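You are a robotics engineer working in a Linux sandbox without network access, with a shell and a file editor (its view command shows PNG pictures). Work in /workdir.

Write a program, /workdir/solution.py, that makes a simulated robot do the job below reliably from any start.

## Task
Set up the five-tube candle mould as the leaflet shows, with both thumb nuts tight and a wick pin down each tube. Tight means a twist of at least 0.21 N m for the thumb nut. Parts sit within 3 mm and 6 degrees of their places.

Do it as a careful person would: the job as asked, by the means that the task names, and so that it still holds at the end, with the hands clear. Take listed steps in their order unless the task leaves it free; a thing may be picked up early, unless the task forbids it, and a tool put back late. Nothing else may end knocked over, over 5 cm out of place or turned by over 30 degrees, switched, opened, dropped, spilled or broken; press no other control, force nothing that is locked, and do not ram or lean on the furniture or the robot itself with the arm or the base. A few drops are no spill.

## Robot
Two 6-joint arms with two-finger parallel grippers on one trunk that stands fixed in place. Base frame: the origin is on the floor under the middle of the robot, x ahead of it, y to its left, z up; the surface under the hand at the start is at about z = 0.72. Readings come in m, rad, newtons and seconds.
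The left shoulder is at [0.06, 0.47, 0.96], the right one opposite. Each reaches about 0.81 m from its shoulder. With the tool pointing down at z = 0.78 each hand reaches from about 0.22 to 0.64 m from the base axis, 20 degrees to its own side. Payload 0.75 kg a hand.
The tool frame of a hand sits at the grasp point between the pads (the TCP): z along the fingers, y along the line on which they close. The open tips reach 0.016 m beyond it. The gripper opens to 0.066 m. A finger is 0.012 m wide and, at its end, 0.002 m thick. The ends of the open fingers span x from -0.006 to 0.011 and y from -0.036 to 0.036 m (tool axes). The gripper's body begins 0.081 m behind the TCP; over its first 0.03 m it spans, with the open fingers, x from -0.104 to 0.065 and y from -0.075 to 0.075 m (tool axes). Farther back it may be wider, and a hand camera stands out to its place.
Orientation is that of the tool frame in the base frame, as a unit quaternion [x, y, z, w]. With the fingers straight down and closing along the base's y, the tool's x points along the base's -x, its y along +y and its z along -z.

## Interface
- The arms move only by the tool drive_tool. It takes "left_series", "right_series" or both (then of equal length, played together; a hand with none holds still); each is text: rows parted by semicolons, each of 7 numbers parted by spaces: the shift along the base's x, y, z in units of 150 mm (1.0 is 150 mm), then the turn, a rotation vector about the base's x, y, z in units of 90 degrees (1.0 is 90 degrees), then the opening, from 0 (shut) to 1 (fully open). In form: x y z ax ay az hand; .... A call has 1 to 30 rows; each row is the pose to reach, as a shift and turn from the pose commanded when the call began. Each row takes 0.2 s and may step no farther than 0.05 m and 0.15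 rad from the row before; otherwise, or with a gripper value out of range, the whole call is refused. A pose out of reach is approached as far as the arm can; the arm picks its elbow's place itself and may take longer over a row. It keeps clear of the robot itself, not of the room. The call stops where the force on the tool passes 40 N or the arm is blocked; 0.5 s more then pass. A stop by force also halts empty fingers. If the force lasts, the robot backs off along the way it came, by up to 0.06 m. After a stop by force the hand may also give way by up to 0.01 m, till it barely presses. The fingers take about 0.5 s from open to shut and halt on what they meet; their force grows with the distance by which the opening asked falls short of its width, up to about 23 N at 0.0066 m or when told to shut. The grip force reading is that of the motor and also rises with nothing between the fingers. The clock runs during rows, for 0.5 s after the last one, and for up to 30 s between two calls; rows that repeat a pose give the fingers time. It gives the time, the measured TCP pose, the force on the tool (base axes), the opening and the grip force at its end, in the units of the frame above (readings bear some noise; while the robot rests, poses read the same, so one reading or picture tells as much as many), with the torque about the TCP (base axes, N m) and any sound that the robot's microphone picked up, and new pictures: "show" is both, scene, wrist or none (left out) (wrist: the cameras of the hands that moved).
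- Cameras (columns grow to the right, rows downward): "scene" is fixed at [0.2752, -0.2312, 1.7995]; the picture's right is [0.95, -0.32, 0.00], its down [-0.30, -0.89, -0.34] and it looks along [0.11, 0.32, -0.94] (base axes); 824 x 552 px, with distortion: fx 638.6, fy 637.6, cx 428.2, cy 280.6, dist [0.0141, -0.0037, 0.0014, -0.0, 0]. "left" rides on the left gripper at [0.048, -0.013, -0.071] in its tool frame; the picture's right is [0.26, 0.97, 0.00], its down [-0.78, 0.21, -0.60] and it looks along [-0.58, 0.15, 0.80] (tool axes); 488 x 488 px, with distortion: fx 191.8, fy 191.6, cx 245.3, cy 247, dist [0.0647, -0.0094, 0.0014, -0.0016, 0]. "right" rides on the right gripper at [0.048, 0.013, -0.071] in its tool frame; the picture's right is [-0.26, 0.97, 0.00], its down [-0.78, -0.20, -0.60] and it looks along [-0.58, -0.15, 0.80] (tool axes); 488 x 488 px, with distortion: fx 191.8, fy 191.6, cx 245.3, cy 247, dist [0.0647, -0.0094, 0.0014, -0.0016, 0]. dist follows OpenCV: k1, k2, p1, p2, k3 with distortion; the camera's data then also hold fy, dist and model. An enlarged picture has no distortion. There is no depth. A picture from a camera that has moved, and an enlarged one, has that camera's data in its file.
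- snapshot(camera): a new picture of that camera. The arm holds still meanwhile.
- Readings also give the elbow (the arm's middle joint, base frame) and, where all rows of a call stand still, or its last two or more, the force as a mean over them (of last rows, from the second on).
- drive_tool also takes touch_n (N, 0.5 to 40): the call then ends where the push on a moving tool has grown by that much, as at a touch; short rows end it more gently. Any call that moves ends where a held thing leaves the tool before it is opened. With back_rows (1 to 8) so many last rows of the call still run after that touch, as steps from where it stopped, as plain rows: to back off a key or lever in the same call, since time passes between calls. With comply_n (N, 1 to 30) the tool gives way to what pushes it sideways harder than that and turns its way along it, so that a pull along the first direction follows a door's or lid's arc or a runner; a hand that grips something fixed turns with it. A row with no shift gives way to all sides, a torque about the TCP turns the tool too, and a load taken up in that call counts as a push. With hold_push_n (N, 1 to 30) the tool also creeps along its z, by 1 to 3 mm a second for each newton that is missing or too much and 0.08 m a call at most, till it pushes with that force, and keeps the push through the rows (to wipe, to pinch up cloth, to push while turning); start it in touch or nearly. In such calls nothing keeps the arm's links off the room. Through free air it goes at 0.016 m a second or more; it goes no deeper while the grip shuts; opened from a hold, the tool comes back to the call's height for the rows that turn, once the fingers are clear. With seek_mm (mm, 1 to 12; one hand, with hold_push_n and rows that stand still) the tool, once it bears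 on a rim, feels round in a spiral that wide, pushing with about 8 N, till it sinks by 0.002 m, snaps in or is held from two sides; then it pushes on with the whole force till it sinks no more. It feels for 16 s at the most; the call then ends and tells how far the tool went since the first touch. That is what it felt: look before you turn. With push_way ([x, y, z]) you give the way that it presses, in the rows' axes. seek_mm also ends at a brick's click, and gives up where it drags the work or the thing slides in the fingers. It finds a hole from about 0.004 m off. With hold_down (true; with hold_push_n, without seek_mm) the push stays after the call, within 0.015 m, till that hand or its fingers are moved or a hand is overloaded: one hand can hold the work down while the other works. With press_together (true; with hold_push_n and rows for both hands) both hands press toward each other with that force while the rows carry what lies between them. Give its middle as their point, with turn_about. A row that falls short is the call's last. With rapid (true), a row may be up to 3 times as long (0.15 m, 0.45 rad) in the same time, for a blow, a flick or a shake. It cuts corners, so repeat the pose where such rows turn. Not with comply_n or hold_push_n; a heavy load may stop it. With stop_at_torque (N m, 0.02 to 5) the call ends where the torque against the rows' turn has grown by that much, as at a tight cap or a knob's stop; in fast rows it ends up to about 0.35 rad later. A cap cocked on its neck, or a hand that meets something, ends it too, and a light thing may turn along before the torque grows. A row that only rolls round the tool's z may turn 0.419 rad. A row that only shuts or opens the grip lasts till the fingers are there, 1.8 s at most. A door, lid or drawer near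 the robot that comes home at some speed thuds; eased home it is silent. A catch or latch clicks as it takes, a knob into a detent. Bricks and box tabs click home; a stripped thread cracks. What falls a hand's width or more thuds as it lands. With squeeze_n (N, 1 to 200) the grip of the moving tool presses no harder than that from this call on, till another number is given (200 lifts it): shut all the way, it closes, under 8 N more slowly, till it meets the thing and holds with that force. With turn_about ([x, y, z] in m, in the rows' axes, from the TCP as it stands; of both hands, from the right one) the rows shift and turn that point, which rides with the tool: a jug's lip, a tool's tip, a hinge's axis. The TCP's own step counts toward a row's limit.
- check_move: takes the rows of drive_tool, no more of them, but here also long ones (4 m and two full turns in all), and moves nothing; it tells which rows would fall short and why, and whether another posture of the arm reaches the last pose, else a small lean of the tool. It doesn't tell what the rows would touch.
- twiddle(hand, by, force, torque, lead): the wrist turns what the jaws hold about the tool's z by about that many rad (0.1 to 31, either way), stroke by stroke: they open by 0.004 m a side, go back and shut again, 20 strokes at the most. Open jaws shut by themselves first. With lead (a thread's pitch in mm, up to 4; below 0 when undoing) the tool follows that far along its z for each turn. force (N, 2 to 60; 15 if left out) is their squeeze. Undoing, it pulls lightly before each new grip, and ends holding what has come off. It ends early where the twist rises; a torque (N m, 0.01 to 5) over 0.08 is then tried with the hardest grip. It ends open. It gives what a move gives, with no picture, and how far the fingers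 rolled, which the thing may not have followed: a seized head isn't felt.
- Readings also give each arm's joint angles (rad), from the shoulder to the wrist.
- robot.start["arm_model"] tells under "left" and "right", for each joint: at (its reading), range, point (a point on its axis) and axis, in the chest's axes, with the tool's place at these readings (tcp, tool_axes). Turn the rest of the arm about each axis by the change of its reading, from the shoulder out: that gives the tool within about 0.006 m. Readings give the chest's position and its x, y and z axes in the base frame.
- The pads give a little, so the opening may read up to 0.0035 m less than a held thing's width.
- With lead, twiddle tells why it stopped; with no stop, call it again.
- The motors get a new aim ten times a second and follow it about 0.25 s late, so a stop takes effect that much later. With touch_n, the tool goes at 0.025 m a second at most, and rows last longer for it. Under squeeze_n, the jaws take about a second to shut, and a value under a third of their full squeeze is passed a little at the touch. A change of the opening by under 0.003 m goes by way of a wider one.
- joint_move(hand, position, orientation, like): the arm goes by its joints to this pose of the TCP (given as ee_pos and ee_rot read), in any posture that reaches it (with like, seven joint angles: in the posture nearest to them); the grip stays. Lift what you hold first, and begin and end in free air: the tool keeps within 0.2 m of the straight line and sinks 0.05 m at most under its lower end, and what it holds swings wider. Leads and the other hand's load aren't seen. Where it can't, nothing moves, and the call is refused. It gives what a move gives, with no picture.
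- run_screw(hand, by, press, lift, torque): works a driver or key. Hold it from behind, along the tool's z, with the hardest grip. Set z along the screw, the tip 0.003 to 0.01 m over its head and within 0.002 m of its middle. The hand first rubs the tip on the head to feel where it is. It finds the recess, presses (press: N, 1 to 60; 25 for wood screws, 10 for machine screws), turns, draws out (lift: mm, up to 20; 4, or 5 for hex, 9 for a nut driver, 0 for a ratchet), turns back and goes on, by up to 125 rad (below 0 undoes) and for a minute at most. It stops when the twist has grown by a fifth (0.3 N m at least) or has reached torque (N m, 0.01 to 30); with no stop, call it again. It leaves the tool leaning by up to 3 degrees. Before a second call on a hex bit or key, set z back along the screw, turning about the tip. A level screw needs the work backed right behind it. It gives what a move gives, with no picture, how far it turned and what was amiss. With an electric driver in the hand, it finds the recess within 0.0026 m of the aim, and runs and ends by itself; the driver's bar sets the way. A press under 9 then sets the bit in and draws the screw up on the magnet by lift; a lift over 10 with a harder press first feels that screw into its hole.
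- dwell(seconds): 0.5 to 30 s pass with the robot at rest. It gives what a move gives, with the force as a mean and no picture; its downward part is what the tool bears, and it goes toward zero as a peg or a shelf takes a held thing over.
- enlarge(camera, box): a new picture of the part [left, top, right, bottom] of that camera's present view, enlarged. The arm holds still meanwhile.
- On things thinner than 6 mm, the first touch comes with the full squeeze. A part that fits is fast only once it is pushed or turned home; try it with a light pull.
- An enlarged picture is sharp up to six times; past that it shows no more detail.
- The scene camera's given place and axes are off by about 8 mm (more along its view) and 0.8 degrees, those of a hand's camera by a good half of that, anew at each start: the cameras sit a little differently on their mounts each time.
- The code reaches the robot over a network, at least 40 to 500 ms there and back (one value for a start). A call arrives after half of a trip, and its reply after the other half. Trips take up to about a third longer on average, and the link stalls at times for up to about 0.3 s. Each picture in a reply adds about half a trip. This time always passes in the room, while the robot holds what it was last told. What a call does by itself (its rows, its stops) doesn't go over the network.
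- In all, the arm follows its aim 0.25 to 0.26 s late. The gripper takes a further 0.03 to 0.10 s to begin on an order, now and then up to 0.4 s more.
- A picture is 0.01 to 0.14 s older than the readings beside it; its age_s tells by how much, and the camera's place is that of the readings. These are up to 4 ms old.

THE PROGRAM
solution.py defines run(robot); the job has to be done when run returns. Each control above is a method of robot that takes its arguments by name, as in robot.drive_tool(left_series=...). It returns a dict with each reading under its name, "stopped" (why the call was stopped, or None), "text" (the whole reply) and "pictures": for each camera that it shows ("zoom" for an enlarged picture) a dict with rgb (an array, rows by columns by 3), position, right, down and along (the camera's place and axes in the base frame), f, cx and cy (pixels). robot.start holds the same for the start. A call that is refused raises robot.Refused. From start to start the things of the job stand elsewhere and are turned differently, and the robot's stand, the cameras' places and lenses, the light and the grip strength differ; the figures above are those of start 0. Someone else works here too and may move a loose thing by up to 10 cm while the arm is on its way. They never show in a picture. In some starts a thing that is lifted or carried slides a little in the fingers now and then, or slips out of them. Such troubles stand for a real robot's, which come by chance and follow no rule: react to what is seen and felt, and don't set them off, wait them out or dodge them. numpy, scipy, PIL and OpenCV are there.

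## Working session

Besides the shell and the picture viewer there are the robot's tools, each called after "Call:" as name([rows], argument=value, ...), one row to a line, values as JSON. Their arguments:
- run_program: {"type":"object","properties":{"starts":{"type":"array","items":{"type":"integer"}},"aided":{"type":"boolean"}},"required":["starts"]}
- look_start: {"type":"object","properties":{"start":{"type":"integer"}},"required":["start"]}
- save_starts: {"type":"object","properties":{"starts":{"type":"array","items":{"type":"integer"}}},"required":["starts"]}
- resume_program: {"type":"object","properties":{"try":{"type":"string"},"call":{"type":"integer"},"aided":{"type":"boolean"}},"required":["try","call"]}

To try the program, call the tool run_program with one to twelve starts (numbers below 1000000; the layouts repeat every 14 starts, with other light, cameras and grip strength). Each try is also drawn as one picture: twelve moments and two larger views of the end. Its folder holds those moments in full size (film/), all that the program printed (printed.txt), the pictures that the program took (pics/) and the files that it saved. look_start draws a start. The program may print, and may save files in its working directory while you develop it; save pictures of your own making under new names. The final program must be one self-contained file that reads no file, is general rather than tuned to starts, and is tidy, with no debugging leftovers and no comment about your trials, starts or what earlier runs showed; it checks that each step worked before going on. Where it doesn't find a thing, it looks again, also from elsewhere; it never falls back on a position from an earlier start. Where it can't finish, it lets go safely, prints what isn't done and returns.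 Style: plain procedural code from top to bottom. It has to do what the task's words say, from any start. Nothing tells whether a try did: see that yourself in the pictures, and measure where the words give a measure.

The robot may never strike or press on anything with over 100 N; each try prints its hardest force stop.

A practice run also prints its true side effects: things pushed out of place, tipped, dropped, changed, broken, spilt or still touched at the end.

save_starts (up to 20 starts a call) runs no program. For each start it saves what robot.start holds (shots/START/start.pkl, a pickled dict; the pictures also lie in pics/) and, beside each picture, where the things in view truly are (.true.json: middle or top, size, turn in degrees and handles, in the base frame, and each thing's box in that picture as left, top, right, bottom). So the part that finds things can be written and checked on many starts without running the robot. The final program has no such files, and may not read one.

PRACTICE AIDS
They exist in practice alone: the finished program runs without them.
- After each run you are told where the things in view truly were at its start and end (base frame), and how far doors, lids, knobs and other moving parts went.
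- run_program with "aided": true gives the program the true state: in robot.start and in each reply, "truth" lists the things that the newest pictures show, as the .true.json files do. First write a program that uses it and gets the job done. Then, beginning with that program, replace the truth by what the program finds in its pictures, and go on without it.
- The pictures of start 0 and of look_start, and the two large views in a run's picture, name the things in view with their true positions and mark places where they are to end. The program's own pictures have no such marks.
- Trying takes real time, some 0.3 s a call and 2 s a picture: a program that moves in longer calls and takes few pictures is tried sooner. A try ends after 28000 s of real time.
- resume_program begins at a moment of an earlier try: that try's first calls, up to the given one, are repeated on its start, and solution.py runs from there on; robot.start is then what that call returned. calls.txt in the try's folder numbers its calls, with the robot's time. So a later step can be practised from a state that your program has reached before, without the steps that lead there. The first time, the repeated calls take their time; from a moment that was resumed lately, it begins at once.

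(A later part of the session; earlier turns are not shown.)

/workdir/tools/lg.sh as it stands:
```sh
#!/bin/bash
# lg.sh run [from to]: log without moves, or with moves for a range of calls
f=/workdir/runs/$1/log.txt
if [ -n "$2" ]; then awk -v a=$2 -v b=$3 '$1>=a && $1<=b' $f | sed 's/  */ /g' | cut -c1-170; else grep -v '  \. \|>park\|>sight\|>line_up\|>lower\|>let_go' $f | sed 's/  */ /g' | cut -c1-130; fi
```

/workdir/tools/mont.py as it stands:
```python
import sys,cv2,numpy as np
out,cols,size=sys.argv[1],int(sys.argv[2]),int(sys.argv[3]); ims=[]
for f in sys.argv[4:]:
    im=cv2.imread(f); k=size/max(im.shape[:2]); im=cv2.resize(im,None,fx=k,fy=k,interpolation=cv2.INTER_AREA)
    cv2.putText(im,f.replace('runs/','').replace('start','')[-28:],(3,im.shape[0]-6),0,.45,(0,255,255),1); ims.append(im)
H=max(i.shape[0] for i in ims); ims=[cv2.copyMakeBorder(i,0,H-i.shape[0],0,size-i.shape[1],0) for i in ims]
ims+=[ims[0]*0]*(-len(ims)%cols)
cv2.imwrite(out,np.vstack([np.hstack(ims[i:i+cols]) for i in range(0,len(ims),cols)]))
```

Call:
run_program(starts=[52,53,54,55,56,57,58,59,60,61,62,63], aided=true)

```text
start 52: the program ran to its end; ended at 2235 s after 1416 calls; force stops 0; side effects: none; picture: runs/021_start52/film.png
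truly, at the start (base frame, m): mould base middle [0.387, 0.059, 0.794], turned -104.0 degrees; tip seal middle [0.248, 0.239, 0.735], turned -176.0 degrees; mould tube middle [0.475, 0.472, 0.76], turned -102.0 degrees; wick pin middle [0.516, -0.123, 0.785], turned -96.0 degrees; tip seal middle [0.395, 0.283, 0.735], turned -102.0 degrees; mould tube middle [0.603, 0.484, 0.76], turned 137.0 degrees; wick pin middle [0.512, -0.172, 0.785], turned -96.0 degrees; tip seal middle [0.455, 0.247, 0.735], turned 67.0 degrees; mould tube middle [0.74, 0.332, 0.76], turned -45.0 degrees; wick pin middle [0.507, -0.222, 0.785], turned -96.0 degrees; tip seal middle [0.401, 0.409, 0.735], turned -166.0 degrees; mould tube middle [0.542, 0.348, 0.764], turned 67.0 degrees; wick pin middle [0.564, -0.152, 0.785], turned -96.0 degrees; tip seal middle [0.739, 0.265, 0.735], turned -89.0 degrees; mould tube middle [0.332, 0.351, 0.76], turned 41.0 degrees; wick pin middle [0.559, -0.202, 0.785], turned -96.0 degrees
truly, at the end (base frame, m): mould base middle [0.386, 0.06, 0.794], turned -105.0 degrees; tip seal middle [0.366, -0.017, 0.745], turned -32.0 degrees; mould tube middle [0.397, 0.099, 0.788], turned -148.0 degrees; wick pin middle [0.396, 0.098, 0.81], turned -74.0 degrees; tip seal middle [0.397, 0.099, 0.745], turned -126.0 degrees; mould tube middle [0.407, 0.137, 0.788], turned 39.0 degrees; wick pin middle [0.366, -0.018, 0.81], turned -112.0 degrees; tip seal middle [0.376, 0.022, 0.745], turned 3.0 degrees; mould tube middle [0.366, -0.018, 0.788], turned -140.0 degrees; wick pin middle [0.387, 0.06, 0.81], turned -80.0 degrees; tip seal middle [0.407, 0.138, 0.745], turned 76.0 degrees; mould tube middle [0.376, 0.021, 0.788], turned 1.0 degrees; wick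 pin middle [0.407, 0.137, 0.81], turned -144.0 degrees; tip seal middle [0.387, 0.06, 0.745], turned -82.0 degrees; mould tube middle [0.387, 0.06, 0.788], turned -13.0 degrees; wick pin middle [0.376, 0.021, 0.81], turned -80.0 degrees
Setback: the nut does not go in
Setback: the nut does not go in
The mould is set up.
real 3701 cpu 133 sim 2235

start 53: the program ran to its end; ended at 893 s after 645 calls; force stops 4, the hardest at 40 N; side effects: tm tube3 on the floor; tm trough is still touched; picture: runs/021_start53/film.png
truly, at the start (base frame, m): mould base middle [0.438, -0.04, 0.794], turned -90.0 degrees; tip seal middle [0.543, 0.091, 0.735], turned -77.0 degrees; mould tube middle [0.463, 0.189, 0.76], turned 35.0 degrees; wick pin middle [0.439, -0.287, 0.785], turned -82.0 degrees; tip seal middle [0.62, 0.352, 0.735], turned 9.0 degrees; mould tube middle [0.311, 0.206, 0.76], turned 31.0 degrees; wick pin middle [0.447, -0.337, 0.785], turned -82.0 degrees; tip seal middle [0.373, 0.179, 0.735], turned 158.0 degrees; mould tube middle [0.36, 0.287, 0.76], turned -132.0 degrees; wick pin middle [0.454, -0.386, 0.785], turned -82.0 degrees; tip seal middle [0.629, 0.05, 0.735], turned 102.0 degrees; mould tube middle [0.448, 0.273, 0.76], turned -92.0 degrees; wick pin middle [0.493, -0.305, 0.785], turned -82.0 degrees; tip seal middle [0.68, 0.244, 0.735], turned 16.0 degrees; mould tube middle [0.549, 0.021, 0.76], turned -161.0 degrees; wick pin middle [0.5, -0.354, 0.785], turned -82.0 degrees
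truly, at the end (base frame, m): mould base middle [0.244, -0.281, 0.808], turned 85.0 degrees; tip seal middle [0.503, 0.018, 0.733], turned 5.0 degrees; mould tube middle [0.624, -0.036, 0.732], turned 98.0 degrees; wick pin middle [0.439, -0.287, 0.785], turned -82.0 degrees; tip seal middle [0.545, 0.173, 0.733], turned -154.0 degrees; mould tube middle [0.474, 0.041, 0.732], turned 142.0 degrees; wick pin middle [0.447, -0.337, 0.785], turned -82.0 degrees; tip seal middle [0.447, 0.005, 0.733], turned -38.0 degrees; mould tube middle [0.527, 0.216, 0.732], turned -155.0 degrees; wick pin middle [0.454, -0.386, 0.785], turned -82.0 degrees; tip seal middle [0.468, -0.011, 0.733], turned 138.0 degrees; mould tube middle [0.316, 0.85, 0.012], turned -15.0 degrees; wick pin middle [0.493, -0.305, 0.785], turned -82.0 degrees; tip seal middle [0.201, -0.228, 0.733], turned 83.0 degrees; mould tube middle [0.534, 0.012, 0.732], turned -38.0 degrees; wick pin middle [0.5, -0.354, 0.785], turned -82.0 degrees
Setback: the right hand does not get to its place
Setback: the trough does not sit in its place
Setback: the right arm was stopped: stopped in row 4 (right hand): the force on the tool passed its limit at 
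Setback: the right arm was stopped: stopped in row 4 (right hand): the force on the tool passed its limit at 
Setback: the right arm was stopped: stopped in row 1 (right hand): the force on the tool passed its limit at 
Setback: the right arm was stopped: stopped in row 4 (right hand): the arm was blocked; the commanded pose is
Setback: the right arm is held back
Setback: the right arm was stopped: stopped in row 1 (right hand): the force on the tool passed its limit at 
Setback: the right arm was stopped: stopped in row 3 (right hand): the arm was blocked; the commanded pose is
Setback: the trough can't be made out in the fingers
Setback: the trough can't be made out in the fingers
Setback: the trough can't be made out in the fingers
Setback: the trough can't be made out in the fingers
Setback: the trough can't be made out in the fingers
Setback: the trough can't be made out in the fingers
Not done; still to be fitted: trough, bar, nut, nut, pin, pin, pin, pin, pin
real 1564 cpu 105 sim 893

start 54: the program ran to its end; ended at 2274 s after 1481 calls; force stops 0; side effects: none; picture: runs/021_start54/film.png
truly, at the start (base frame, m): mould base middle [0.46, 0.059, 0.794], turned -91.0 degrees; tip seal middle [0.439, 0.496, 0.735], turned 4.0 degrees; mould tube middle [0.27, 0.109, 0.76], turned -166.0 degrees; wick pin middle [0.517, -0.19, 0.785], turned -66.0 degrees; tip seal middle [0.338, 0.138, 0.735], turned -5.0 degrees; mould tube middle [0.441, 0.344, 0.76], turned -107.0 degrees; wick pin middle [0.538, -0.235, 0.785], turned -66.0 degrees; tip seal middle [0.344, 0.213, 0.735], turned -52.0 degrees; mould tube middle [0.296, -0.011, 0.76], turned -3.0 degrees; wick pin middle [0.558, -0.281, 0.785], turned -66.0 degrees;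 tip seal middle [0.544, 0.5, 0.735], turned 165.0 degrees; mould tube middle [0.357, 0.374, 0.76], turned 97.0 degrees; wick pin middle [0.573, -0.192, 0.785], turned -66.0 degrees; tip seal middle [0.439, 0.416, 0.735], turned -99.0 degrees; mould tube middle [0.289, 0.057, 0.76], turned -62.0 degrees; wick pin middle [0.593, -0.237, 0.785], turned -66.0 degrees
truly, at the end (base frame, m): mould base middle [0.458, 0.058, 0.794], turned -91.0 degrees; tip seal middle [0.459, 0.098, 0.745], turned -29.0 degrees; mould tube middle [0.458, 0.057, 0.788], turned -177.0 degrees; wick pin middle [0.459, 0.138, 0.81], turned -31.0 degrees; tip seal middle [0.457, -0.022, 0.745], turned 123.0 degrees; mould tube middle [0.459, 0.098, 0.788], turned -123.0 degrees; wick pin middle [0.457, -0.022, 0.81], turned -14.0 degrees; tip seal middle [0.457, 0.018, 0.745], turned -83.0 degrees; mould tube middle [0.457, -0.022, 0.788], turned 15.0 degrees; wick pin middle [0.458, 0.018, 0.81], turned -41.0 degrees; tip seal middle [0.459, 0.138, 0.745], turned 55.0 degrees; mould tube middle [0.46, 0.138, 0.788], turned 46.0 degrees; wick pin middle [0.459, 0.099, 0.81], turned -4.0 degrees; tip seal middle [0.458, 0.058, 0.745], turned -119.0 degrees; mould tube middle [0.457, 0.018, 0.788], turned -84.0 degrees; wick pin middle [0.458, 0.058, 0.81], turned -31.0 degrees
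Setback: the bar has left the fingers
Setback: the nut does not go in
The mould is set up.
real 4018 cpu 163 sim 2274

start 55: the program ran to its end; ended at 2342 s after 1435 calls; force stops 0; side effects: none; picture: runs/021_start55/film.png
truly, at the start (base frame, m): mould base middle [0.44, 0.106, 0.794], turned -97.0 degrees; tip seal middle [0.661, 0.43, 0.735], turned -25.0 degrees; mould tube middle [0.268, 0.359, 0.76], turned -126.0 degrees; wick pin middle [0.531, -0.133, 0.785], turned -72.0 degrees; tip seal middle [0.352, 0.26, 0.735], turned 103.0 degrees; mould tube middle [0.297, 0.265, 0.76], turned 147.0 degrees; wick pin middle [0.547, -0.181, 0.785], turned -72.0 degrees; tip seal middle [0.291, 0.072, 0.735], turned 123.0 degrees; mould tube middle [0.482, 0.413, 0.76], turned 100.0 degrees; wick pin middle [0.562, -0.229, 0.785], turned -72.0 degrees; tip seal middle [0.239, 0.31, 0.735], turned 78.0 degrees; mould tube middle [0.434, 0.353, 0.76], turned 175.0 degrees; wick pin middle [0.587, -0.142, 0.785], turned -72.0 degrees; tip seal middle [0.455, 0.523, 0.735], turned 161.0 degrees; mould tube middle [0.74, 0.46, 0.76], turned -75.0 degrees; wick pin middle [0.602, -0.19, 0.785], turned -72.0 degrees
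truly, at the end (base frame, m): mould base middle [0.439, 0.106, 0.794], turned -98.0 degrees; tip seal middle [0.444, 0.146, 0.745], turned 58.0 degrees; mould tube middle [0.439, 0.107, 0.788], turned -15.0 degrees; wick pin middle [0.45, 0.185, 0.81], turned -43.0 degrees; tip seal middle [0.433, 0.067, 0.745], turned 45.0 degrees; mould tube middle [0.428, 0.027, 0.788], turned 150.0 degrees; wick pin middle [0.434, 0.067, 0.81], turned -50.0 degrees; tip seal middle [0.428, 0.027, 0.745], turned -84.0 degrees; mould tube middle [0.444, 0.147, 0.788], turned 72.0 degrees; wick pin middle [0.428, 0.027, 0.81], turned -71.0 degrees; tip seal middle [0.439, 0.106, 0.745], turned -61.0 degrees; mould tube middle [0.433, 0.067, 0.788], turned 146.0 degrees; wick pin middle [0.444, 0.146, 0.81], turned -91.0 degrees; tip seal middle [0.45, 0.186, 0.745], turned 33.0 degrees; mould tube middle [0.45, 0.186, 0.788], turned -175.0 degrees; wick pin middle [0.439, 0.107, 0.81], turned -90.0 degrees
Setback: the right hand does not get to its place
Setback: the right hand does not get to its place
Setback: the mould is not where it was
Setback: the right hand does not get to its place
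The mould is set up.
real 3810 cpu 166 sim 2341

start 56: the program ran to its end; ended at 2948 s after 1848 calls; force stops 0; side effects: none; picture: runs/021_start56/film.png
truly, at the start (base frame, m): mould base middle [0.51, 0.097, 0.794], turned -89.0 degrees; tip seal middle [0.51, 0.387, 0.735], turned 94.0 degrees; mould tube middle [0.714, 0.343, 0.76], turned -38.0 degrees; wick pin middle [0.524, -0.13, 0.785], turned -73.0 degrees; tip seal middle [0.25, 0.338, 0.735], turned 48.0 degrees; mould tube middle [0.699, 0.148, 0.76], turned 11.0 degrees; wick pin middle [0.539, -0.178, 0.785], turned -73.0 degrees; tip seal middle [0.521, 0.505, 0.735], turned -43.0 degrees; mould tube middle [0.383, 0.104, 0.76], turned 86.0 degrees; wick pin middle [0.554, -0.226, 0.785], turned -73.0 degrees; tip seal middle [0.696, 0.512, 0.735], turned 121.0 degrees; mould tube middle [0.421, 0.162, 0.76], turned -114.0 degrees; wick pin middle [0.579, -0.139, 0.785], turned -73.0 degrees; tip seal middle [0.315, 0.288, 0.735], turned -57.0 degrees; mould tube middle [0.392, 0.255, 0.76], turned 150.0 degrees; wick pin middle [0.594, -0.187, 0.785], turned -73.0 degrees
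truly, at the end (base frame, m): mould base middle [0.511, 0.094, 0.794], turned -88.0 degrees; tip seal middle [0.511, 0.094, 0.745], turned 44.0 degrees; mould tube middle [0.509, 0.175, 0.788], turned -106.0 degrees; wick pin middle [0.508, 0.175, 0.81], turned -3.0 degrees; tip seal middle [0.512, 0.054, 0.745], turned -170.0 degrees; mould tube middle [0.511, 0.094, 0.788], turned -126.0 degrees; wick pin middle [0.51, 0.095, 0.81], turned -18.0 degrees; tip seal middle [0.51, 0.135, 0.745], turned -87.0 degrees; mould tube middle [0.514, 0.014, 0.788], turned 123.0 degrees; wick pin middle [0.513, 0.015, 0.81], turned -18.0 degrees; tip seal middle [0.509, 0.174, 0.745], turned 160.0 degrees; mould tube middle [0.512, 0.055, 0.788], turned -176.0 degrees; wick pin middle [0.509, 0.135, 0.81], turned -55.0 degrees; tip seal middle [0.514, 0.014, 0.745], turned 143.0 degrees; mould tube middle [0.51, 0.135, 0.788], turned 136.0 degrees; wick pin middle [0.512, 0.054, 0.81], turned -74.0 degrees
Setback: the seal is not where it was
Setback: the tube is not where it was
Setback: the left hand does not get to its place
The mould is set up.
real 4702 cpu 193 sim 2948

start 57: the program ran to its end; ended at 2220 s after 1234 calls; force stops 0; side effects: none; picture: runs/021_start57/film.png
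truly, at the start (base frame, m): mould base middle [0.341, 0.014, 0.794], turned -98.0 degrees; tip seal middle [0.43, 0.258, 0.735], turned -178.0 degrees; mould tube middle [0.392, 0.485, 0.76], turned -25.0 degrees; wick pin middle [0.442, -0.114, 0.785], turned -79.0 degrees; tip seal middle [0.464, 0.339, 0.735], turned 92.0 degrees; mould tube middle [0.467, 0.075, 0.76], turned -100.0 degrees; wick pin middle [0.452, -0.164, 0.785], turned -79.0 degrees; tip seal middle [0.666, 0.382, 0.735], turned -15.0 degrees; mould tube middle [0.285, 0.288, 0.76], turned 0.0 degrees; wick pin middle [0.461, -0.213, 0.785], turned -79.0 degrees; tip seal middle [0.246, 0.15, 0.735], turned 163.0 degrees; mould tube middle [0.498, 0.475, 0.76], turned 56.0 degrees; wick pin middle [0.496, -0.13, 0.785], turned -79.0 degrees; tip seal middle [0.459, 0.198, 0.735], turned -1.0 degrees; mould tube middle [0.366, 0.374, 0.76], turned 149.0 degrees; wick pin middle [0.505, -0.179, 0.785], turned -79.0 degrees
truly, at the end (base frame, m): mould base middle [0.338, 0.014, 0.794], turned -99.0 degrees; tip seal middle [0.339, 0.014, 0.745], turned 153.0 degrees; mould tube middle [0.352, 0.092, 0.788], turned -104.0 degrees; wick pin middle [0.339, 0.013, 0.81], turned -101.0 degrees; tip seal middle [0.345, 0.053, 0.745], turned 55.0 degrees; mould tube middle [0.326, -0.065, 0.788], turned -140.0 degrees; wick pin middle [0.332, -0.026, 0.81], turned -81.0 degrees; tip seal middle [0.352, 0.093, 0.745], turned 28.0 degrees; mould tube middle [0.333, -0.026, 0.788], turned -125.0 degrees; wick pin middle [0.346, 0.053, 0.81], turned -57.0 degrees; tip seal middle [0.326, -0.065, 0.745], turned -144.0 degrees; mould tube middle [0.345, 0.053, 0.788], turned -16.0 degrees; wick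 pin middle [0.352, 0.093, 0.81], turned -70.0 degrees; tip seal middle [0.332, -0.026, 0.745], turned 88.0 degrees; mould tube middle [0.339, 0.014, 0.788], turned 107.0 degrees; wick pin middle [0.326, -0.066, 0.81], turned -38.0 degrees
The mould is set up.
real 3690 cpu 107 sim 2219

start 58: the program ran to its end; ended at 2387 s after 1546 calls; force stops 0; side effects: none; picture: runs/021_start58/film.png
truly, at the start (base frame, m): mould base middle [0.278, 0.247, 0.794], turned -65.0 degrees; tip seal middle [0.295, 0.446, 0.735], turned 103.0 degrees; mould tube middle [0.239, 0.441, 0.76], turned 149.0 degrees; wick pin middle [0.548, -0.108, 0.785], turned -103.0 degrees; tip seal middle [0.457, 0.431, 0.735], turned -123.0 degrees; mould tube middle [0.421, 0.177, 0.76], turned 15.0 degrees; wick pin middle [0.537, -0.157, 0.785], turned -103.0 degrees; tip seal middle [0.367, 0.006, 0.735], turned -11.0 degrees; mould tube middle [0.721, 0.376, 0.76], turned 177.0 degrees; wick pin middle [0.526, -0.206, 0.785], turned -103.0 degrees; tip seal middle [0.626, 0.15, 0.735], turned -8.0 degrees; mould tube middle [0.425, 0.367, 0.76], turned 27.0 degrees; wick pin middle [0.591, -0.144, 0.785], turned -103.0 degrees; tip seal middle [0.488, 0.525, 0.735], turned -126.0 degrees; mould tube middle [0.41, 0.308, 0.76], turned 13.0 degrees; wick pin middle [0.58, -0.192, 0.785], turned -103.0 degrees
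truly, at the end (base frame, m): mould base middle [0.287, 0.247, 0.794], turned -63.0 degrees; tip seal middle [0.269, 0.283, 0.745], turned 81.0 degrees; mould tube middle [0.251, 0.319, 0.788], turned 118.0 degrees; wick pin middle [0.251, 0.319, 0.81], turned 18.0 degrees; tip seal middle [0.287, 0.247, 0.745], turned -156.0 degrees; mould tube middle [0.323, 0.177, 0.788], turned 20.0 degrees; wick pin middle [0.288, 0.248, 0.81], turned 62.0 degrees; tip seal middle [0.323, 0.176, 0.745], turned -130.0 degrees; mould tube middle [0.269, 0.283, 0.788], turned -65.0 degrees; wick pin middle [0.324, 0.176, 0.81], turned -109.0 degrees; tip seal middle [0.306, 0.212, 0.745], turned -132.0 degrees; mould tube middle [0.288, 0.247, 0.788], turned 4.0 degrees; wick pin middle [0.269, 0.283, 0.81], turned -9.0 degrees; tip seal middle [0.251, 0.319, 0.745], turned -178.0 degrees; mould tube middle [0.306, 0.212, 0.788], turned 1.0 degrees; wick pin middle [0.306, 0.212, 0.81], turned 91.0 degrees
Setback: the nut does not get tight
Setback: the pin does not sit in its place
The mould is set up.
real 4501 cpu 125 sim 2387

start 59: the program ran to its end; ended at 1834 s after 1197 calls; force stops 0; side effects: none; picture: runs/021_start59/film.png
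truly, at the start (base frame, m): mould base middle [0.438, -0.042, 0.794], turned -92.0 degrees; tip seal middle [0.472, 0.287, 0.735], turned -177.0 degrees; mould tube middle [0.297, 0.032, 0.76], turned -34.0 degrees; wick pin middle [0.496, -0.253, 0.785], turned -59.0 degrees; tip seal middle [0.24, 0.032, 0.735], turned -28.0 degrees; mould tube middle [0.449, 0.211, 0.76], turned 138.0 degrees; wick pin middle [0.522, -0.296, 0.785], turned -59.0 degrees; tip seal middle [0.259, 0.117, 0.735], turned 75.0 degrees; mould tube middle [0.685, 0.277, 0.76], turned -177.0 degrees; wick pin middle [0.547, -0.339, 0.785], turned -59.0 degrees; tip seal middle [0.653, 0.36, 0.735], turned 20.0 degrees; mould tube middle [0.538, 0.216, 0.764], turned -37.0 degrees; wick pin middle [0.552, -0.249, 0.785], turned -59.0 degrees; tip seal middle [0.395, 0.331, 0.735], turned 113.0 degrees; mould tube middle [0.465, 0.358, 0.76], turned 135.0 degrees; wick pin middle [0.578, -0.292, 0.785], turned -59.0 degrees
truly, at the end (base frame, m): mould base middle [0.439, -0.046, 0.794], turned -94.0 degrees; tip seal middle [0.44, -0.046, 0.745], turned 130.0 degrees; mould tube middle [0.434, -0.125, 0.788], turned -18.0 degrees; wick pin middle [0.434, -0.126, 0.81], turned -54.0 degrees; tip seal middle [0.434, -0.125, 0.745], turned 73.0 degrees; mould tube middle [0.437, -0.086, 0.788], turned -177.0 degrees; wick pin middle [0.442, -0.006, 0.81], turned -33.0 degrees; tip seal middle [0.437, -0.086, 0.745], turned 160.0 degrees; mould tube middle [0.441, -0.006, 0.788], turned 96.0 degrees; wick pin middle [0.436, -0.086, 0.81], turned -28.0 degrees; tip seal middle [0.445, 0.034, 0.745], turned 25.0 degrees; mould tube middle [0.439, -0.046, 0.788], turned -64.0 degrees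; wick pin middle [0.439, -0.046, 0.81], turned -52.0 degrees; tip seal middle [0.442, -0.006, 0.745], turned 39.0 degrees; mould tube middle [0.445, 0.034, 0.788], turned 61.0 degrees; wick pin middle [0.445, 0.034, 0.81], turned -23.0 degrees
The mould is set up.
real 3142 cpu 125 sim 1834

start 60: the program ran to its end; ended at 1993 s after 1322 calls; force stops 0; side effects: none; picture: runs/021_start60/film.png
truly, at the start (base frame, m): mould base middle [0.342, 0.101, 0.794], turned 120.0 degrees; tip seal middle [0.679, 0.368, 0.735], turned 83.0 degrees; mould tube middle [0.375, 0.284, 0.76], turned -39.0 degrees; wick pin middle [0.468, -0.195, 0.785], turned -75.0 degrees; tip seal middle [0.429, 0.451, 0.735], turned 73.0 degrees; mould tube middle [0.482, 0.241, 0.76], turned -53.0 degrees; wick pin middle [0.481, -0.243, 0.785], turned -75.0 degrees; tip seal middle [0.362, 0.356, 0.735], turned -170.0 degrees; mould tube middle [0.534, 0.426, 0.76], turned -101.0 degrees; wick pin middle [0.495, -0.291, 0.785], turned -75.0 degrees; tip seal middle [0.285, 0.385, 0.735], turned 118.0 degrees; mould tube middle [0.447, 0.321, 0.76], turned 92.0 degrees; wick pin middle [0.523, -0.206, 0.785], turned -75.0 degrees; tip seal middle [0.414, 0.393, 0.735], turned 56.0 degrees; mould tube middle [0.473, 0.39, 0.76], turned -159.0 degrees; wick pin middle [0.536, -0.254, 0.785], turned -75.0 degrees
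truly, at the end (base frame, m): mould base middle [0.344, 0.105, 0.794], turned 121.0 degrees; tip seal middle [0.365, 0.07, 0.745], turned 64.0 degrees; mould tube middle [0.365, 0.07, 0.788], turned -61.0 degrees; wick pin middle [0.344, 0.104, 0.81], turned -61.0 degrees; tip seal middle [0.302, 0.173, 0.745], turned -36.0 degrees; mould tube middle [0.386, 0.036, 0.788], turned -72.0 degrees; wick pin middle [0.386, 0.036, 0.81], turned -104.0 degrees; tip seal middle [0.386, 0.036, 0.745], turned -170.0 degrees; mould tube middle [0.302, 0.173, 0.788], turned -140.0 degrees; wick pin middle [0.365, 0.07, 0.81], turned -56.0 degrees; tip seal middle [0.344, 0.105, 0.745], turned 85.0 degrees; mould tube middle [0.345, 0.104, 0.788], turned 61.0 degrees; wick pin middle [0.302, 0.172, 0.81], turned -130.0 degrees; tip seal middle [0.323, 0.139, 0.745], turned 31.0 degrees; mould tube middle [0.323, 0.139, 0.788], turned 170.0 degrees; wick pin middle [0.323, 0.138, 0.81], turned -35.0 degrees
Setback: the nut has left the fingers
Setback: the nut has left the fingers
The mould is set up.
real 3286 cpu 148 sim 1993

start 61: the program ran to its end; ended at 2712 s after 1468 calls; force stops 0; side effects: none; picture: runs/021_start61/film.png
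truly, at the start (base frame, m): mould base middle [0.335, -0.095, 0.794], turned -69.0 degrees; tip seal middle [0.43, 0.35, 0.735], turned -95.0 degrees; mould tube middle [0.494, 0.143, 0.76], turned 75.0 degrees; wick pin middle [0.512, -0.127, 0.785], turned -90.0 degrees; tip seal middle [0.409, 0.114, 0.735], turned -33.0 degrees; mould tube middle [0.453, 0.207, 0.76], turned 156.0 degrees; wick pin middle [0.512, -0.177, 0.785], turned -90.0 degrees; tip seal middle [0.614, 0.48, 0.735], turned 118.0 degrees; mould tube middle [0.474, 0.027, 0.76], turned -13.0 degrees; wick pin middle [0.512, -0.227, 0.785], turned -90.0 degrees; tip seal middle [0.477, 0.082, 0.735], turned 144.0 degrees; mould tube middle [0.398, 0.521, 0.76], turned 117.0 degrees; wick pin middle [0.562, -0.152, 0.785], turned -90.0 degrees; tip seal middle [0.461, 0.468, 0.735], turned -132.0 degrees; mould tube middle [0.523, 0.293, 0.76], turned 158.0 degrees; wick pin middle [0.562, -0.202, 0.785], turned -90.0 degrees
truly, at the end (base frame, m): mould base middle [0.334, -0.088, 0.794], turned -67.0 degrees; tip seal middle [0.334, -0.088, 0.745], turned -76.0 degrees; mould tube middle [0.35, -0.125, 0.788], turned 68.0 degrees; wick pin middle [0.333, -0.088, 0.81], turned -105.0 degrees; tip seal middle [0.35, -0.125, 0.745], turned -118.0 degrees; mould tube middle [0.334, -0.088, 0.788], turned 130.0 degrees; wick pin middle [0.317, -0.051, 0.81], turned -48.0 degrees; tip seal middle [0.365, -0.161, 0.745], turned -116.0 degrees; mould tube middle [0.365, -0.162, 0.788], turned -77.0 degrees; wick pin middle [0.302, -0.015, 0.81], turned -119.0 degrees; tip seal middle [0.302, -0.015, 0.745], turned -157.0 degrees; mould tube middle [0.302, -0.015, 0.788], turned 49.0 degrees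; wick pin middle [0.365, -0.162, 0.81], turned -73.0 degrees; tip seal middle [0.318, -0.051, 0.745], turned -167.0 degrees; mould tube middle [0.318, -0.051, 0.788], turned 113.0 degrees; wick pin middle [0.35, -0.125, 0.81], turned -69.0 degrees
Setback: the bar is not where it was
Setback: the bar can't be made out in the fingers
Setback: the bar can't be made out in the fingers
Setback: the bar can't be made out in the fingers
Setback: the bar is not where it was
The mould is set up.
real 4162 cpu 227 sim 2712

start 62: the program ran to its end; ended at 2389 s after 1524 calls; force stops 0; side effects: none; picture: runs/021_start62/film.png
truly, at the start (base frame, m): mould base middle [0.454, 0.072, 0.794], turned -92.0 degrees; tip seal middle [0.328, 0.093, 0.735], turned -3.0 degrees; mould tube middle [0.432, 0.475, 0.76], turned 10.0 degrees; wick pin middle [0.577, -0.145, 0.785], turned -110.0 degrees; tip seal middle [0.461, 0.322, 0.735], turned 121.0 degrees; mould tube middle [0.46, 0.388, 0.76], turned -73.0 degrees; wick pin middle [0.56, -0.192, 0.785], turned -110.0 degrees; tip seal middle [0.297, 0.186, 0.735], turned 107.0 degrees; mould tube middle [0.369, -0.029, 0.76], turned -162.0 degrees; wick pin middle [0.543, -0.239, 0.785], turned -110.0 degrees; tip seal middle [0.343, 0.34, 0.735], turned 22.0 degrees; mould tube middle [0.655, 0.282, 0.76], turned 90.0 degrees; wick pin middle [0.616, -0.186, 0.785], turned -110.0 degrees; tip seal middle [0.396, 0.268, 0.735], turned 55.0 degrees; mould tube middle [0.322, 0.237, 0.76], turned -127.0 degrees; wick pin middle [0.599, -0.233, 0.785], turned -110.0 degrees
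truly, at the end (base frame, m): mould base middle [0.453, 0.07, 0.794], turned -93.0 degrees; tip seal middle [0.449, -0.01, 0.745], turned 122.0 degrees; mould tube middle [0.457, 0.149, 0.788], turned -38.0 degrees; wick pin middle [0.458, 0.15, 0.81], turned -106.0 degrees; tip seal middle [0.455, 0.11, 0.745], turned 133.0 degrees; mould tube middle [0.455, 0.11, 0.788], turned -103.0 degrees; wick pin middle [0.451, 0.03, 0.81], turned -101.0 degrees; tip seal middle [0.451, 0.03, 0.745], turned -71.0 degrees; mould tube middle [0.448, -0.01, 0.788], turned -134.0 degrees; wick pin middle [0.448, -0.01, 0.81], turned -107.0 degrees; tip seal middle [0.458, 0.15, 0.745], turned 1.0 degrees; mould tube middle [0.453, 0.07, 0.788], turned 25.0 degrees; wick pin middle [0.455, 0.11, 0.81], turned -52.0 degrees; tip seal middle [0.453, 0.07, 0.745], turned 20.0 degrees; mould tube middle [0.451, 0.03, 0.788], turned -143.0 degrees; wick pin middle [0.452, 0.071, 0.81], turned -114.0 degrees
Setback: the seal is not where it was
Setback: the pin has left the fingers
Setback: the pin does not sit in its place
Setback: the pin has left the fingers
Setback: the mould is not where it was
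Setback: the mould is not where it was
The mould is set up.
real 4200 cpu 183 sim 2389

start 63: the program ran to its end; ended at 1926 s after 1208 calls; force stops 0; side effects: none; picture: runs/021_start63/film.png
truly, at the start (base frame, m): mould base middle [0.333, -0.079, 0.794], turned -60.0 degrees; tip seal middle [0.307, 0.254, 0.735], turned 48.0 degrees; mould tube middle [0.606, 0.334, 0.76], turned -163.0 degrees; wick pin middle [0.499, -0.219, 0.785], turned -97.0 degrees; tip seal middle [0.265, 0.336, 0.735], turned -6.0 degrees; mould tube middle [0.423, 0.113, 0.76], turned -15.0 degrees; wick pin middle [0.493, -0.268, 0.785], turned -97.0 degrees; tip seal middle [0.341, 0.109, 0.735], turned 95.0 degrees; mould tube middle [0.554, 0.386, 0.76], turned 88.0 degrees; wick pin middle [0.486, -0.318, 0.785], turned -97.0 degrees; tip seal middle [0.467, 0.294, 0.735], turned -28.0 degrees; mould tube middle [0.455, 0.188, 0.76], turned -174.0 degrees; wick pin middle [0.545, -0.25, 0.785], turned -97.0 degrees; tip seal middle [0.238, 0.142, 0.735], turned 179.0 degrees; mould tube middle [0.391, 0.23, 0.76], turned -125.0 degrees; wick pin middle [0.539, -0.299, 0.785], turned -97.0 degrees
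truly, at the end (base frame, m): mould base middle [0.332, -0.076, 0.794], turned -59.0 degrees; tip seal middle [0.331, -0.076, 0.745], turned 0.0 degrees; mould tube middle [0.311, -0.042, 0.788], turned 142.0 degrees; wick pin middle [0.29, -0.007, 0.81], turned 55.0 degrees; tip seal middle [0.29, -0.007, 0.745], turned 35.0 degrees; mould tube middle [0.373, -0.144, 0.788], turned 45.0 degrees; wick pin middle [0.353, -0.11, 0.81], turned -132.0 degrees; tip seal middle [0.373, -0.144, 0.745], turned -37.0 degrees; mould tube middle [0.29, -0.007, 0.788], turned 39.0 degrees; wick pin middle [0.311, -0.041, 0.81], turned -69.0 degrees; tip seal middle [0.311, -0.042, 0.745], turned 143.0 degrees; mould tube middle [0.352, -0.11, 0.788], turned -174.0 degrees; wick pin middle [0.373, -0.144, 0.81], turned -92.0 degrees; tip seal middle [0.352, -0.11, 0.745], turned -89.0 degrees; mould tube middle [0.331, -0.075, 0.788], turned -143.0 degrees; wick pin middle [0.332, -0.076, 0.81], turned -89.0 degrees
The mould is set up.
real 3117 cpu 119 sim 1926
```

```bash
cd /workdir; cp -r src v/src_021; grep -n "PRINT\|STEP" runs/021_start53/log.txt | cut -c1-200
```

```text
54:  62  107.0 STEP seal
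101:  94  164.6 STEP seal
202: 168  277.2 STEP seal
251: 202  319.4 STEP seal
298: 234  360.2 STEP seal
363: 285  422.9 STEP tube
409: 316  466.4 STEP tube
456: 348  510.2 STEP tube
506: 383  551.4 STEP tube
551: 413  594.0 STEP tube
592: 443  633.3 PRINT Setback: the right hand does not get to its place
619: 467  662.3 STEP tube
671: 508  707.4 STEP trough
737: 546  765.8 PRINT Setback: the trough does not sit in its place
745: 557  771.2 STEP trough
766: 572  796.1 PRINT Setback: the right arm was stopped: stopped in row 4 (right hand): the force on the tool passed its limit at 40 N (the readings are from after the stop); the commanded pose is no
773: 575  799.5 PRINT Setback: the right arm was stopped: stopped in row 4 (right hand): the force on the tool passed its limit at 40 N (the readings are from after the stop); the commanded pose is no
779: 577  801.8 PRINT Setback: the right arm was stopped: stopped in row 1 (right hand): the force on the tool passed its limit at 40 N (the readings are from after the stop); the commanded pose is no
785: 579  804.8 PRINT Setback: the right arm was stopped: stopped in row 4 (right hand): the arm was blocked; the commanded pose is now the measured one
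791: 581  807.6 PRINT Setback: the right arm is held back
797: 583  809.3 PRINT Setback: the right arm was stopped: stopped in row 1 (right hand): the force on the tool passed its limit at 40 N (the readings are from after the stop); the commanded pose is no
803: 585  811.8 PRINT Setback: the right arm was stopped: stopped in row 3 (right hand): the arm was blocked; the commanded pose is now the measured one
819: 600  830.7 PRINT Setback: the trough can't be made out in the fingers
833: 613  848.8 PRINT Setback: the trough can't be made out in the fingers
847: 626  866.6 PRINT Setback: the trough can't be made out in the fingers
861: 639  884.9 PRINT Setback: the trough can't be made out in the fingers
868: 641  886.6 PRINT Setback: the trough can't be made out in the fingers
875: 643  888.1 PRINT Setback: the trough can't be made out in the fingers
879: 644  893.2 PRINT Not done; still to be fitted: trough, bar, nut, nut, pin, pin, pin, pin, pin
```

View /workdir/runs/021_start53/film.png

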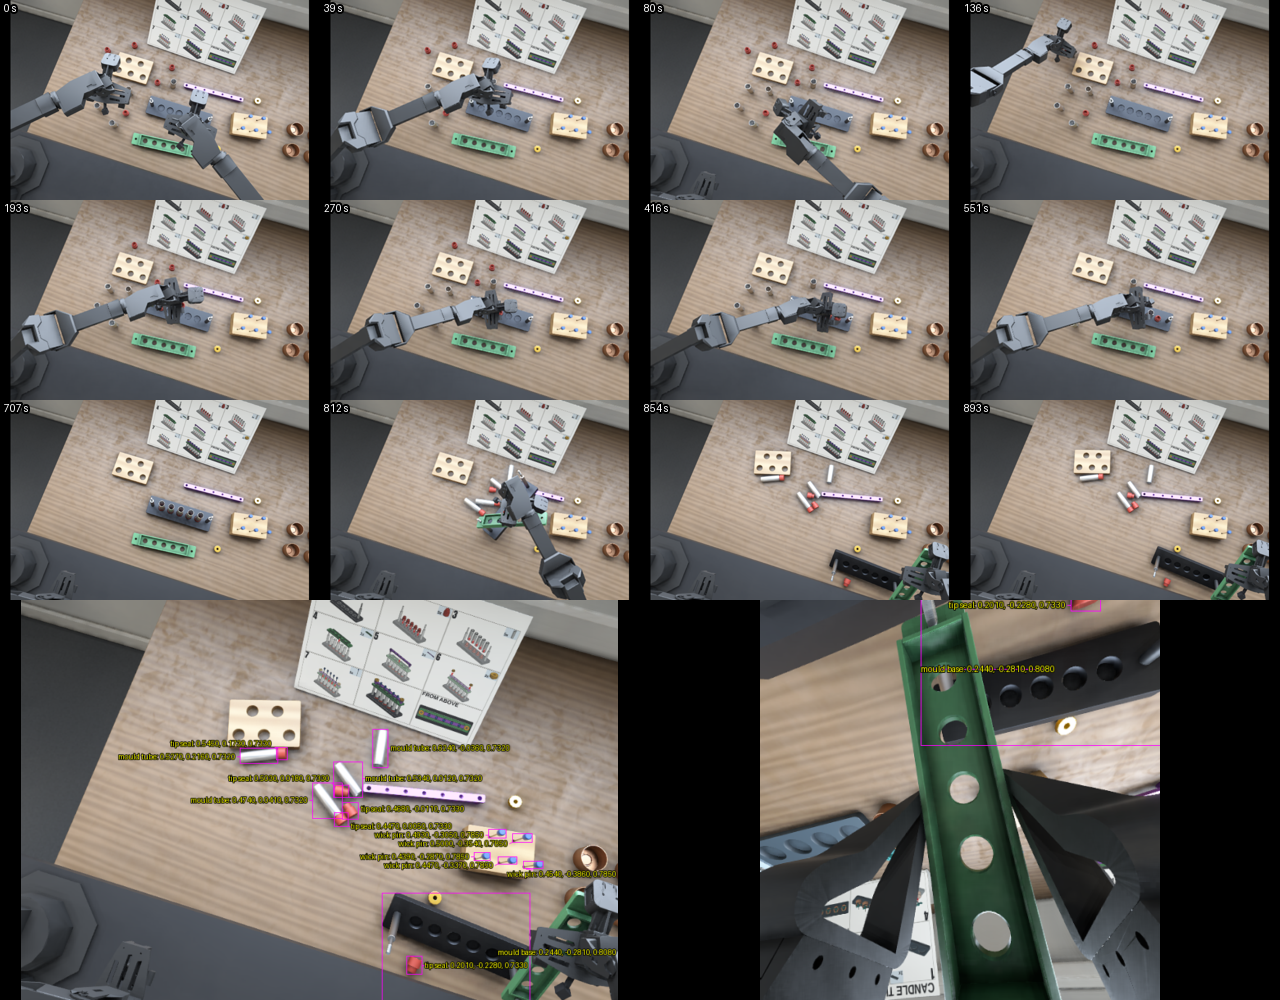

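```bash
cd /workdir; tools/lg.sh 021_start53 508 577
```

```text
 508 707.4 >find_mould {}
 508 707.4 STOCK gone new missing []
 508 707.4 SET ba0.69/446 se0.72/34 se0.64/37 se0.69/28 se0.59/30 se0.70/33 tu0.75/132 tu0.74/128 tu0.74/131 tu0.75/128 tu0.72/128
 508 707.4 STEP trough
 508 707.4 >take right trough@[291. -20. 721.] [290.8 -18.4 743. ]/7
 508 707.4 >park left
 509 714.8 . dr r [289. -19.2 911.4] e [-1.8 -0.8 -1.3] [-0.1 -0. 0.1] F [-6. -8. 0.] Mz -0.04 g 61.4 f 0 
 510 716.8 . dr r [291.1 -17.5 795.4] e [0.5 0.9 2.5] [ 0.3 -0. 0.2] F [-0. 1. 4.] Mz 0.06 g 61.4 f 0 
 511 716.8 fit f103 score 0.67 n 296 d [ 0.3 -0. -1.5 0.2 0.1 -0.1]
 512 718.4 . dr r [290.9 -18.4 763. ] e [ 0.2 -0.2 -0.5] [ 0.2 -0.1 -0.1] F [-3. -4. 2.] Mz 0.01 g 61.4 f 0 
 513 718.4 fit f104 score 0.65 n 275 d [ 0.2 -0.2 0.4 0.2 -0.1 0.1]
 513 718.4 >line_up right [291.1 -17.9 741.9]/7 ([ 3. 0. 10.]) 0 1.00 [-0.01 -0. 1. ]
 514 719.9 . dr r [290.6 -18.7 751.5] e [-0.5 -0.8 -0.4] [ 0. -0.3 0.1] F [-4. -7. 2.] Mz -0.03 g 61.4 f 0 
 515 721.5 . dr r [291. -18. 742.6] e [ 0.1 0.1 -0.2] [-0.2 0.2 0. ] F [-4. -7. 3.] Mz 0.1 g 61.4 f 0 
 516 723.2 . dr r [291.6 -17.5 742.7] e [ 0.7 0.6 -0.1] [-0.1 0.2 -0.1] F [-4. -6. 3.] Mz 0.01 g 47.9 f 32 
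 517 724.9 . dr r [289.7 -18.9 763.2] e [-1.4 -1. -3.7] [-0.1 0.2 -0.2] F [ 5. 10. -7.] Mz 0.07 g 47.9 f 33 
 517 724.9 >sight_held right
 518 724.9 fit f105 score 0.66 n 253 d [-0.1 -0.2 0. 0.7 -0.1 0. ]
 518 724.9 >set_in right 0
 519 727.5 . dr r [290.1 -20.6 914.9] e [ 0.4 -1.6 -2.4] [-0.5 0.2 -0.1] F [ 1. 1. -6.] Mz -0.07 g 47.9 f 33 
 520 729.6 . dr r [436.9 -42.7 919.6] e [-1.3 1.3 2.7] [-0. 0.1 0.4] F [-10. -12. -4.] Mz -0.08 g 47.9 f 33 
 520 729.6 >sight_held right
 521 729.6 fit f106 score 0.66 n 253 d [-0. 0. -0. 0.3 0. 0. ]
 521 729.6 >sight_seat right 0 [438.2 -44. 845.3]/7
 522 732.4 . dr r [293.5 -43. 912. ] e [ 1.3 0.1 -0.8] [ 0.2 -0. -0.1] F [ 7. 10. -3.] Mz 0.06 g 47.9 f 33 
 522 732.4 >sight_mould right [438.7 -45.8 868.5]/0
 523 732.4 fit f107 score 0.50 n 842 d [ 1. 1.3 0.4 0. 0.1 -0.4]
 524 735.3 . dr r [438. -44.5 913.6] e [-0.1 -0.5 0.8] [-0.2 0.1 -0.3] F [-12. -11. -2.] Mz -0.09 g 47.9 f 33 
 524 735.3 >sight_held right
 525 735.3 fit f108 score 0.63 n 253 d [ 0. 0. -0. 0.1 -0. -0. ]
 525 735.3 >line_up right [436.8 -42.8 845.7]/7 [[ 123.6 0.19 7.55]
 526 736.8 . dr r [438.2 -44.4 901.2] e [ 1.4 -1.6 -2.5] [ 0. 0.1 -0.1] F [4. 3. 1.] Mz -0.01 g 47.9 f 33 
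 527 737.6 . dr r [436.1 -41.7 900.3] e [-0.7 1.1 1.5] [ 0.2 -0.1 0.2] F [ 1. -1. 1.] Mz 0.1 g 47.9 f 33 
 528 739.0 . dr r [436.4 -42.1 894.7] e [-0.2 0.4 -0.5] [ 0.2 -0.2 0. ] F [3. 2. 2.] Mz 0.08 g 47.9 f 32 
 529 739.7 . dr r [435.9 -43.1 894.6] e [-0.7 -0.4 -0. ] [-0.1 0.2 0. ] F [-2. -4. -1.] Mz 0.05 g 47.9 f 33 
 530 740.5 . dr r [435.8 -43.1 894.5] e [-0.7 -0.3 -0.1] [-0.1 0.2 0.1] F [-3. -4. -1.] Mz 0.01 g 47.9 f 33 
 531 741.3 . dr r [437.1 -42.2 892.5] e [ 0.6 0.6 -2. ] [-0. 0. -0.1] F [3. 0. 1.] Mz 0.07 g 47.9 f 33 
 531 741.3 >lower right [436.8 -42.8 845.7]/7 [[ 123.6 0.19 7.55]
 532 742.6 . dr r [437.2 -42.1 889.9] e [0.5 0.5 1.4] [ 0. -0.4 0.1] F [7. 8. 5.] Mz -0.11 g 47.9 f 33 
 533 744.0 . dr r [437.3 -42.1 889.8] e [0.6 0.4 3.9] [ 0.2 -0.3 0. ] F [7. 8. 7.] Mz -0.15 g 47.9 f 33 
 534 747.0 . dr r [436.8 -43.4 888.8] e [-0.5 -1.3 -1. ] [-0.2 0.1 -0. ] F [-6. -8. 0.] Mz -0.01 g 47.9 f 33 
 535 749.9 . dr r [436.6 -43.8 887.6] e [-0.2 -0.4 -1.2] [-0.1 0.3 -0.2] F [-2. -1. 1.] Mz 0.02 g 47.9 f 33 
 536 750.7 . dr r [437. -43.5 886.1] e [0.4 0.3 1.4] [ 0.1 -0.1 -0.1] F [2. 2. 3.] Mz -0.02 g 47.9 f 33 
 537 753.7 . dr r [437.5 -43.5 883.8] e [ 0.5 -0. -2.4] [-0. -0.2 0.3] F [4. 3. 1.] Mz 0.16 g 47.9 f 32 
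 538 754.4 . dr r [437.6 -43.4 882.6] e [0.1 0.1 2.6] [ 0.1 -0.1 0. ] F [2. 2. 1.] Mz 0.09 g 47.9 f 33 
 539 757.4 . dr r [437.6 -43.3 880.2] e [-0. 0.1 -2.4] [ 0.1 -0. 0. ] F [6. 4. 3.] Mz 0.15 g 47.9 f 33 
 540 758.2 . dr r [437.8 -42.9 878.8] e [0.2 0.4 2.2] [ 0.1 -0.1 -0. ] F [4. 4. 3.] Mz 0.13 g 47.9 f 33 
 541 761.2 . dr r [436.6 -42.7 877.8] e [-1.2 0.2 -1. ] [-0.1 0.3 0.1] F [-1. -2. 0.] Mz 0.16 g 47.9 f 33 
 542 761.9 . dr r [436.8 -42.7 877.7] e [0.1 0. 2.3] [-0. -0. 0.] F [ 1. -2. 2.] Mz 0.1 g 47.9 f 33 
 542 761.9 <lower 32.02
 542 761.9 >let_go right
 543 762.7 . dr r [436.7 -42.6 878. ] e [-0. 0.1 -1.7] [ 0. -0. 0.] F [ 7. 8. -3.] Mz 0.13 g 47.9 f 33 
 544 764.1 . dr r [436.3 -41.3 882.4] e [-0.5 1.4 2.7] [ 0.6 -0.1 -0.1] F [ 8. 9. -1.] Mz 0.04 g 54.8 f 0 
 545 765.8 . dr r [435.7 -42.9 908.4] e [-1. -0.2 -4.3] [-0.2 0.4 -0. ] F [ 2. 1. -5.] Mz 0.05 g 54.8 f 0 
 545 765.8 >check_seat right trough@[438. -45. 855.] 0
 546 765.8 fit f109 score 0.30 n 278 d [-0.1 -0.9 -1.6 0.3 -0.2 0.4]
 546 765.8 fit f110 score 0.71 n 275 d [-0.8 -0. -7.1 2.1 9.3 0.6]
 546 765.8 fit f111 score 0.27 n 289 d [-1.8 0.8 -1.9 -0.1 1.1 0.2]
 546 765.8 fit f112 score 0.29 n 284 d [ 0.3 0.1 2.5 -0.3 -0.7 0.1]
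 546 765.8 fit f113 score 0.32 n 286 d [ 1.6 0.3 2.1 0.6 -1.5 0.1]
 546 765.8 fit f114 score 0.31 n 280 d [ 0.7 -0.2 0.7 -0.1 -1.3 0. ]
 546 765.8 fit f115 score 0.33 n 281 d [-0.3 -0.3 -0. -0.1 1.3 0.2]
 546 765.8 fit f116 score 0.39 n 278 d [-0. -0.8 0.6 -0.6 3.5 0.4]
 546 765.8 fit f117 score 0.39 n 276 d [-0.9 -0.7 -1.7 -0.2 3.9 0.4]
 546 765.8 fit f118 score 0.35 n 275 d [-0. -0.9 0.3 0.1 0.3 0.5]
 546 765.8 fit f119 score 0.31 n 278 d [-0.2 -0.8 -1.8 0.4 -0.2 0.7]
 546 765.8 fit f120 score 0.29 n 279 d [ 0. -1.1 -2.6 0.6 -0.6 0.2]
 546 765.8 PRINT Setback: the trough does not sit in its place
 546 765.8 >survey
 546 765.8 >park left
 546 765.8 >park right
 547 771.2 . dr r [ 61.2 -199.3 1002.2] e [1.2 0.7 2.2] [ 0.1 -0.1 0.1] F [2. 7. 2.] Mz 0.1 g 54.8 f 0 
 557 771.2 >find_mould {}
 557 771.2 STOCK gone new missing []
 557 771.2 SET ba0.63/197 se0.50/12 se0.44/15 se0.67/22 se0.38/13 se0.56/15 tu0.00/5 tu0.00/0 tu0.00/0 tu0.00/6 tu0.00/0
 557 771.2 STEP trough
 557 771.2 >take right trough@[438. -45. 848.] [438.4 -47.1 869.2]/5
 557 771.2 >park left
 558 781.5 . dr r [400.6 -41.1 930.8] e [-37.8 6. 18.5] [-0.1 -0.8 15.1] F [-10. -10. -2.] Mz 0.09 g 61.7 f 0 
 559 782.9 . dr r [437.3 -49. 912.1] e [-1.1 -2. -0.2] [0.1 0.3 0.2] F [-12. -11. -2.] Mz 0.08 g 61.7 f 0 
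 560 783.6 . dr r [439.4 -46.9 919.5] e [0.6 0.2 0.2] [ 0.4 -0. -0.1] F [-11. -11. -1.] Mz 0.07 g 61.7 f 0 
 561 783.6 fit f121 score 0.69 n 334 d [-0.9 -0.8 -0.3 -0. -0.2 0.1]
 562 785.2 . dr r [440.2 -47. 891.2] e [0.7 1.1 0.2] [ 0.1 -0.4 0.1] F [-1. -2. 3.] Mz -0.04 g 61.7 f 0 
 563 785.2 fit f122 score 0.67 n 305 d [-0.1 0.7 -1.7 -0. 0.1 0. ]
 563 785.2 >line_up right [438.5 -48.4 867.4]/5 ([ 3. 0. 10.]) 0 1.00 [ 0.02 -0. 1. ]
 564 786.8 . dr r [439.2 -49.5 876.1] e [ 0.5 -1.1 -1.3] [-0.5 0.1 -0.1] F [-3. -2. 1.] Mz 0.02 g 61.7 f 0 
 565 788.1 . dr r [437.8 -48.5 870.1] e [-0.8 0. 1.4] [ 0.1 0.1 -0.1] F [-2. 0. 3.] Mz 0.01 g 61.7 f 0 
 566 788.9 . dr r [437.9 -48.4 868. ] e [ 0.1 0.1 -0.1] [ 0.1 -0.1 -0. ] F [0. 1. 2.] Mz -0.01 g 61.7 f 0 
 567 790.1 . dr r [438.3 -48.9 867.5] e [ 0.5 -0.4 -0.7] [ 0.1 -0.1 0. ] F [-6. -4. 3.] Mz -0.13 g 47.7 f 33 
 568 791.9 . dr r [432.2 -49.6 878.9] e [ -6.3 -1.2 -13.5] [-1.4 1.3 0.3] F [ -6. -5. -14.] Mz -0.08 g 47.7 f 33 
 569 793.2 . dr r [440.6 -50.9 884.8] e [ 2.1 -2.5 -7.6] [-0.6 0.5 -0.3] F [ -1. 0. -16.] Mz -0.09 g 47.7 f 33 
 569 793.2 >sight_held right
 570 793.2 fit f123 score 0.66 n 241 d [ 1. 0.2 2.1 0.3 2.1 -0.2]
 570 793.2 >set_in right 0
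 571 795.0 . dr r [442. -50.7 943.1] e [1.5 0.2 0.3] [-0.1 -0.1 -0.3] F [-18. -17. -17.] Mz 0.06 g 47.7 f 33 
 572 796.1 . dr r [435.1 -50.6 894.5] e [ -3. 2.4 -18.9] [-11.4 4.4 1.5] F [-13. -13. -11.] Mz 0.04 g 47.8 f 33 stopped in row 4 (right hand): the force on the tool passe
 572 796.1 PRINT Setback: the right arm was stopped: stopped in row 4 (right hand): the force on the tool passed its limit at 40 N (the readings are from after the stop);
 572 796.1 >survey
 572 796.1 >park left
 572 796.1 >park right
 573 797.5 . dr r [437.8 -50.8 927.8] e [ 2.6 -0.2 -14.3] [-1.5 0.7 -0.7] F [-17. -16. -17.] Mz 0.1 g 47.7 f 33 
 574 798.2 . dr r [436.8 -50.5 928.8] e [ 1.7 0.1 -13.2] [-1.4 1. -0.1] F [ 18. 17. -14.] Mz -0.1 g 47.7 f 33 
 575 799.5 . dr r [438. -65.4 909. ] e [158. 334.6 -43.1] [ -5.3 7.5 -85.6] F [-15. -15. -14.] Mz 0.06 g 47.7 f 33 stopped in row 4 (right hand): the force on the tool pa
 575 799.5 PRINT Setback: the right arm was stopped: stopped in row 4 (right hand): the force on the tool passed its limit at 40 N (the readings are from after the stop);
 575 799.5 >survey
 575 799.5 >park left
 575 799.5 >park right
 576 800.8 . dr r [433.8 -59.4 933.1] e [ -4.2 6. -16.6] [-1.7 1.6 -0.2] F [-10. -9. -13.] Mz 0.03 g 47.8 f 34 
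 577 801.8 . dr r [432.2 -59. 898. ] e [ -5.8 6.4 -51.7] [-2.9 3.5 1.1] F [-0. -0. -4.] Mz -0.05 g 47.8 f 33 stopped in row 1 (right hand): the force on the tool passed i
 577 801.8 PRINT Setback: the right arm was stopped: stopped in row 1 (right hand): the force on the tool passed its limit at 40 N (the readings are from after the stop);
 577 801.8 >survey
 577 801.8 >park left
 577 801.8 >park right
```

```bash
cd /workdir/runs/021_start53; python3 /workdir/tools/mont.py /tmp/m.png 3 620 f107.jpg f108.jpg f110.jpg f121.jpg f122.jpg f123.jpg
```

```text
(no output)
```

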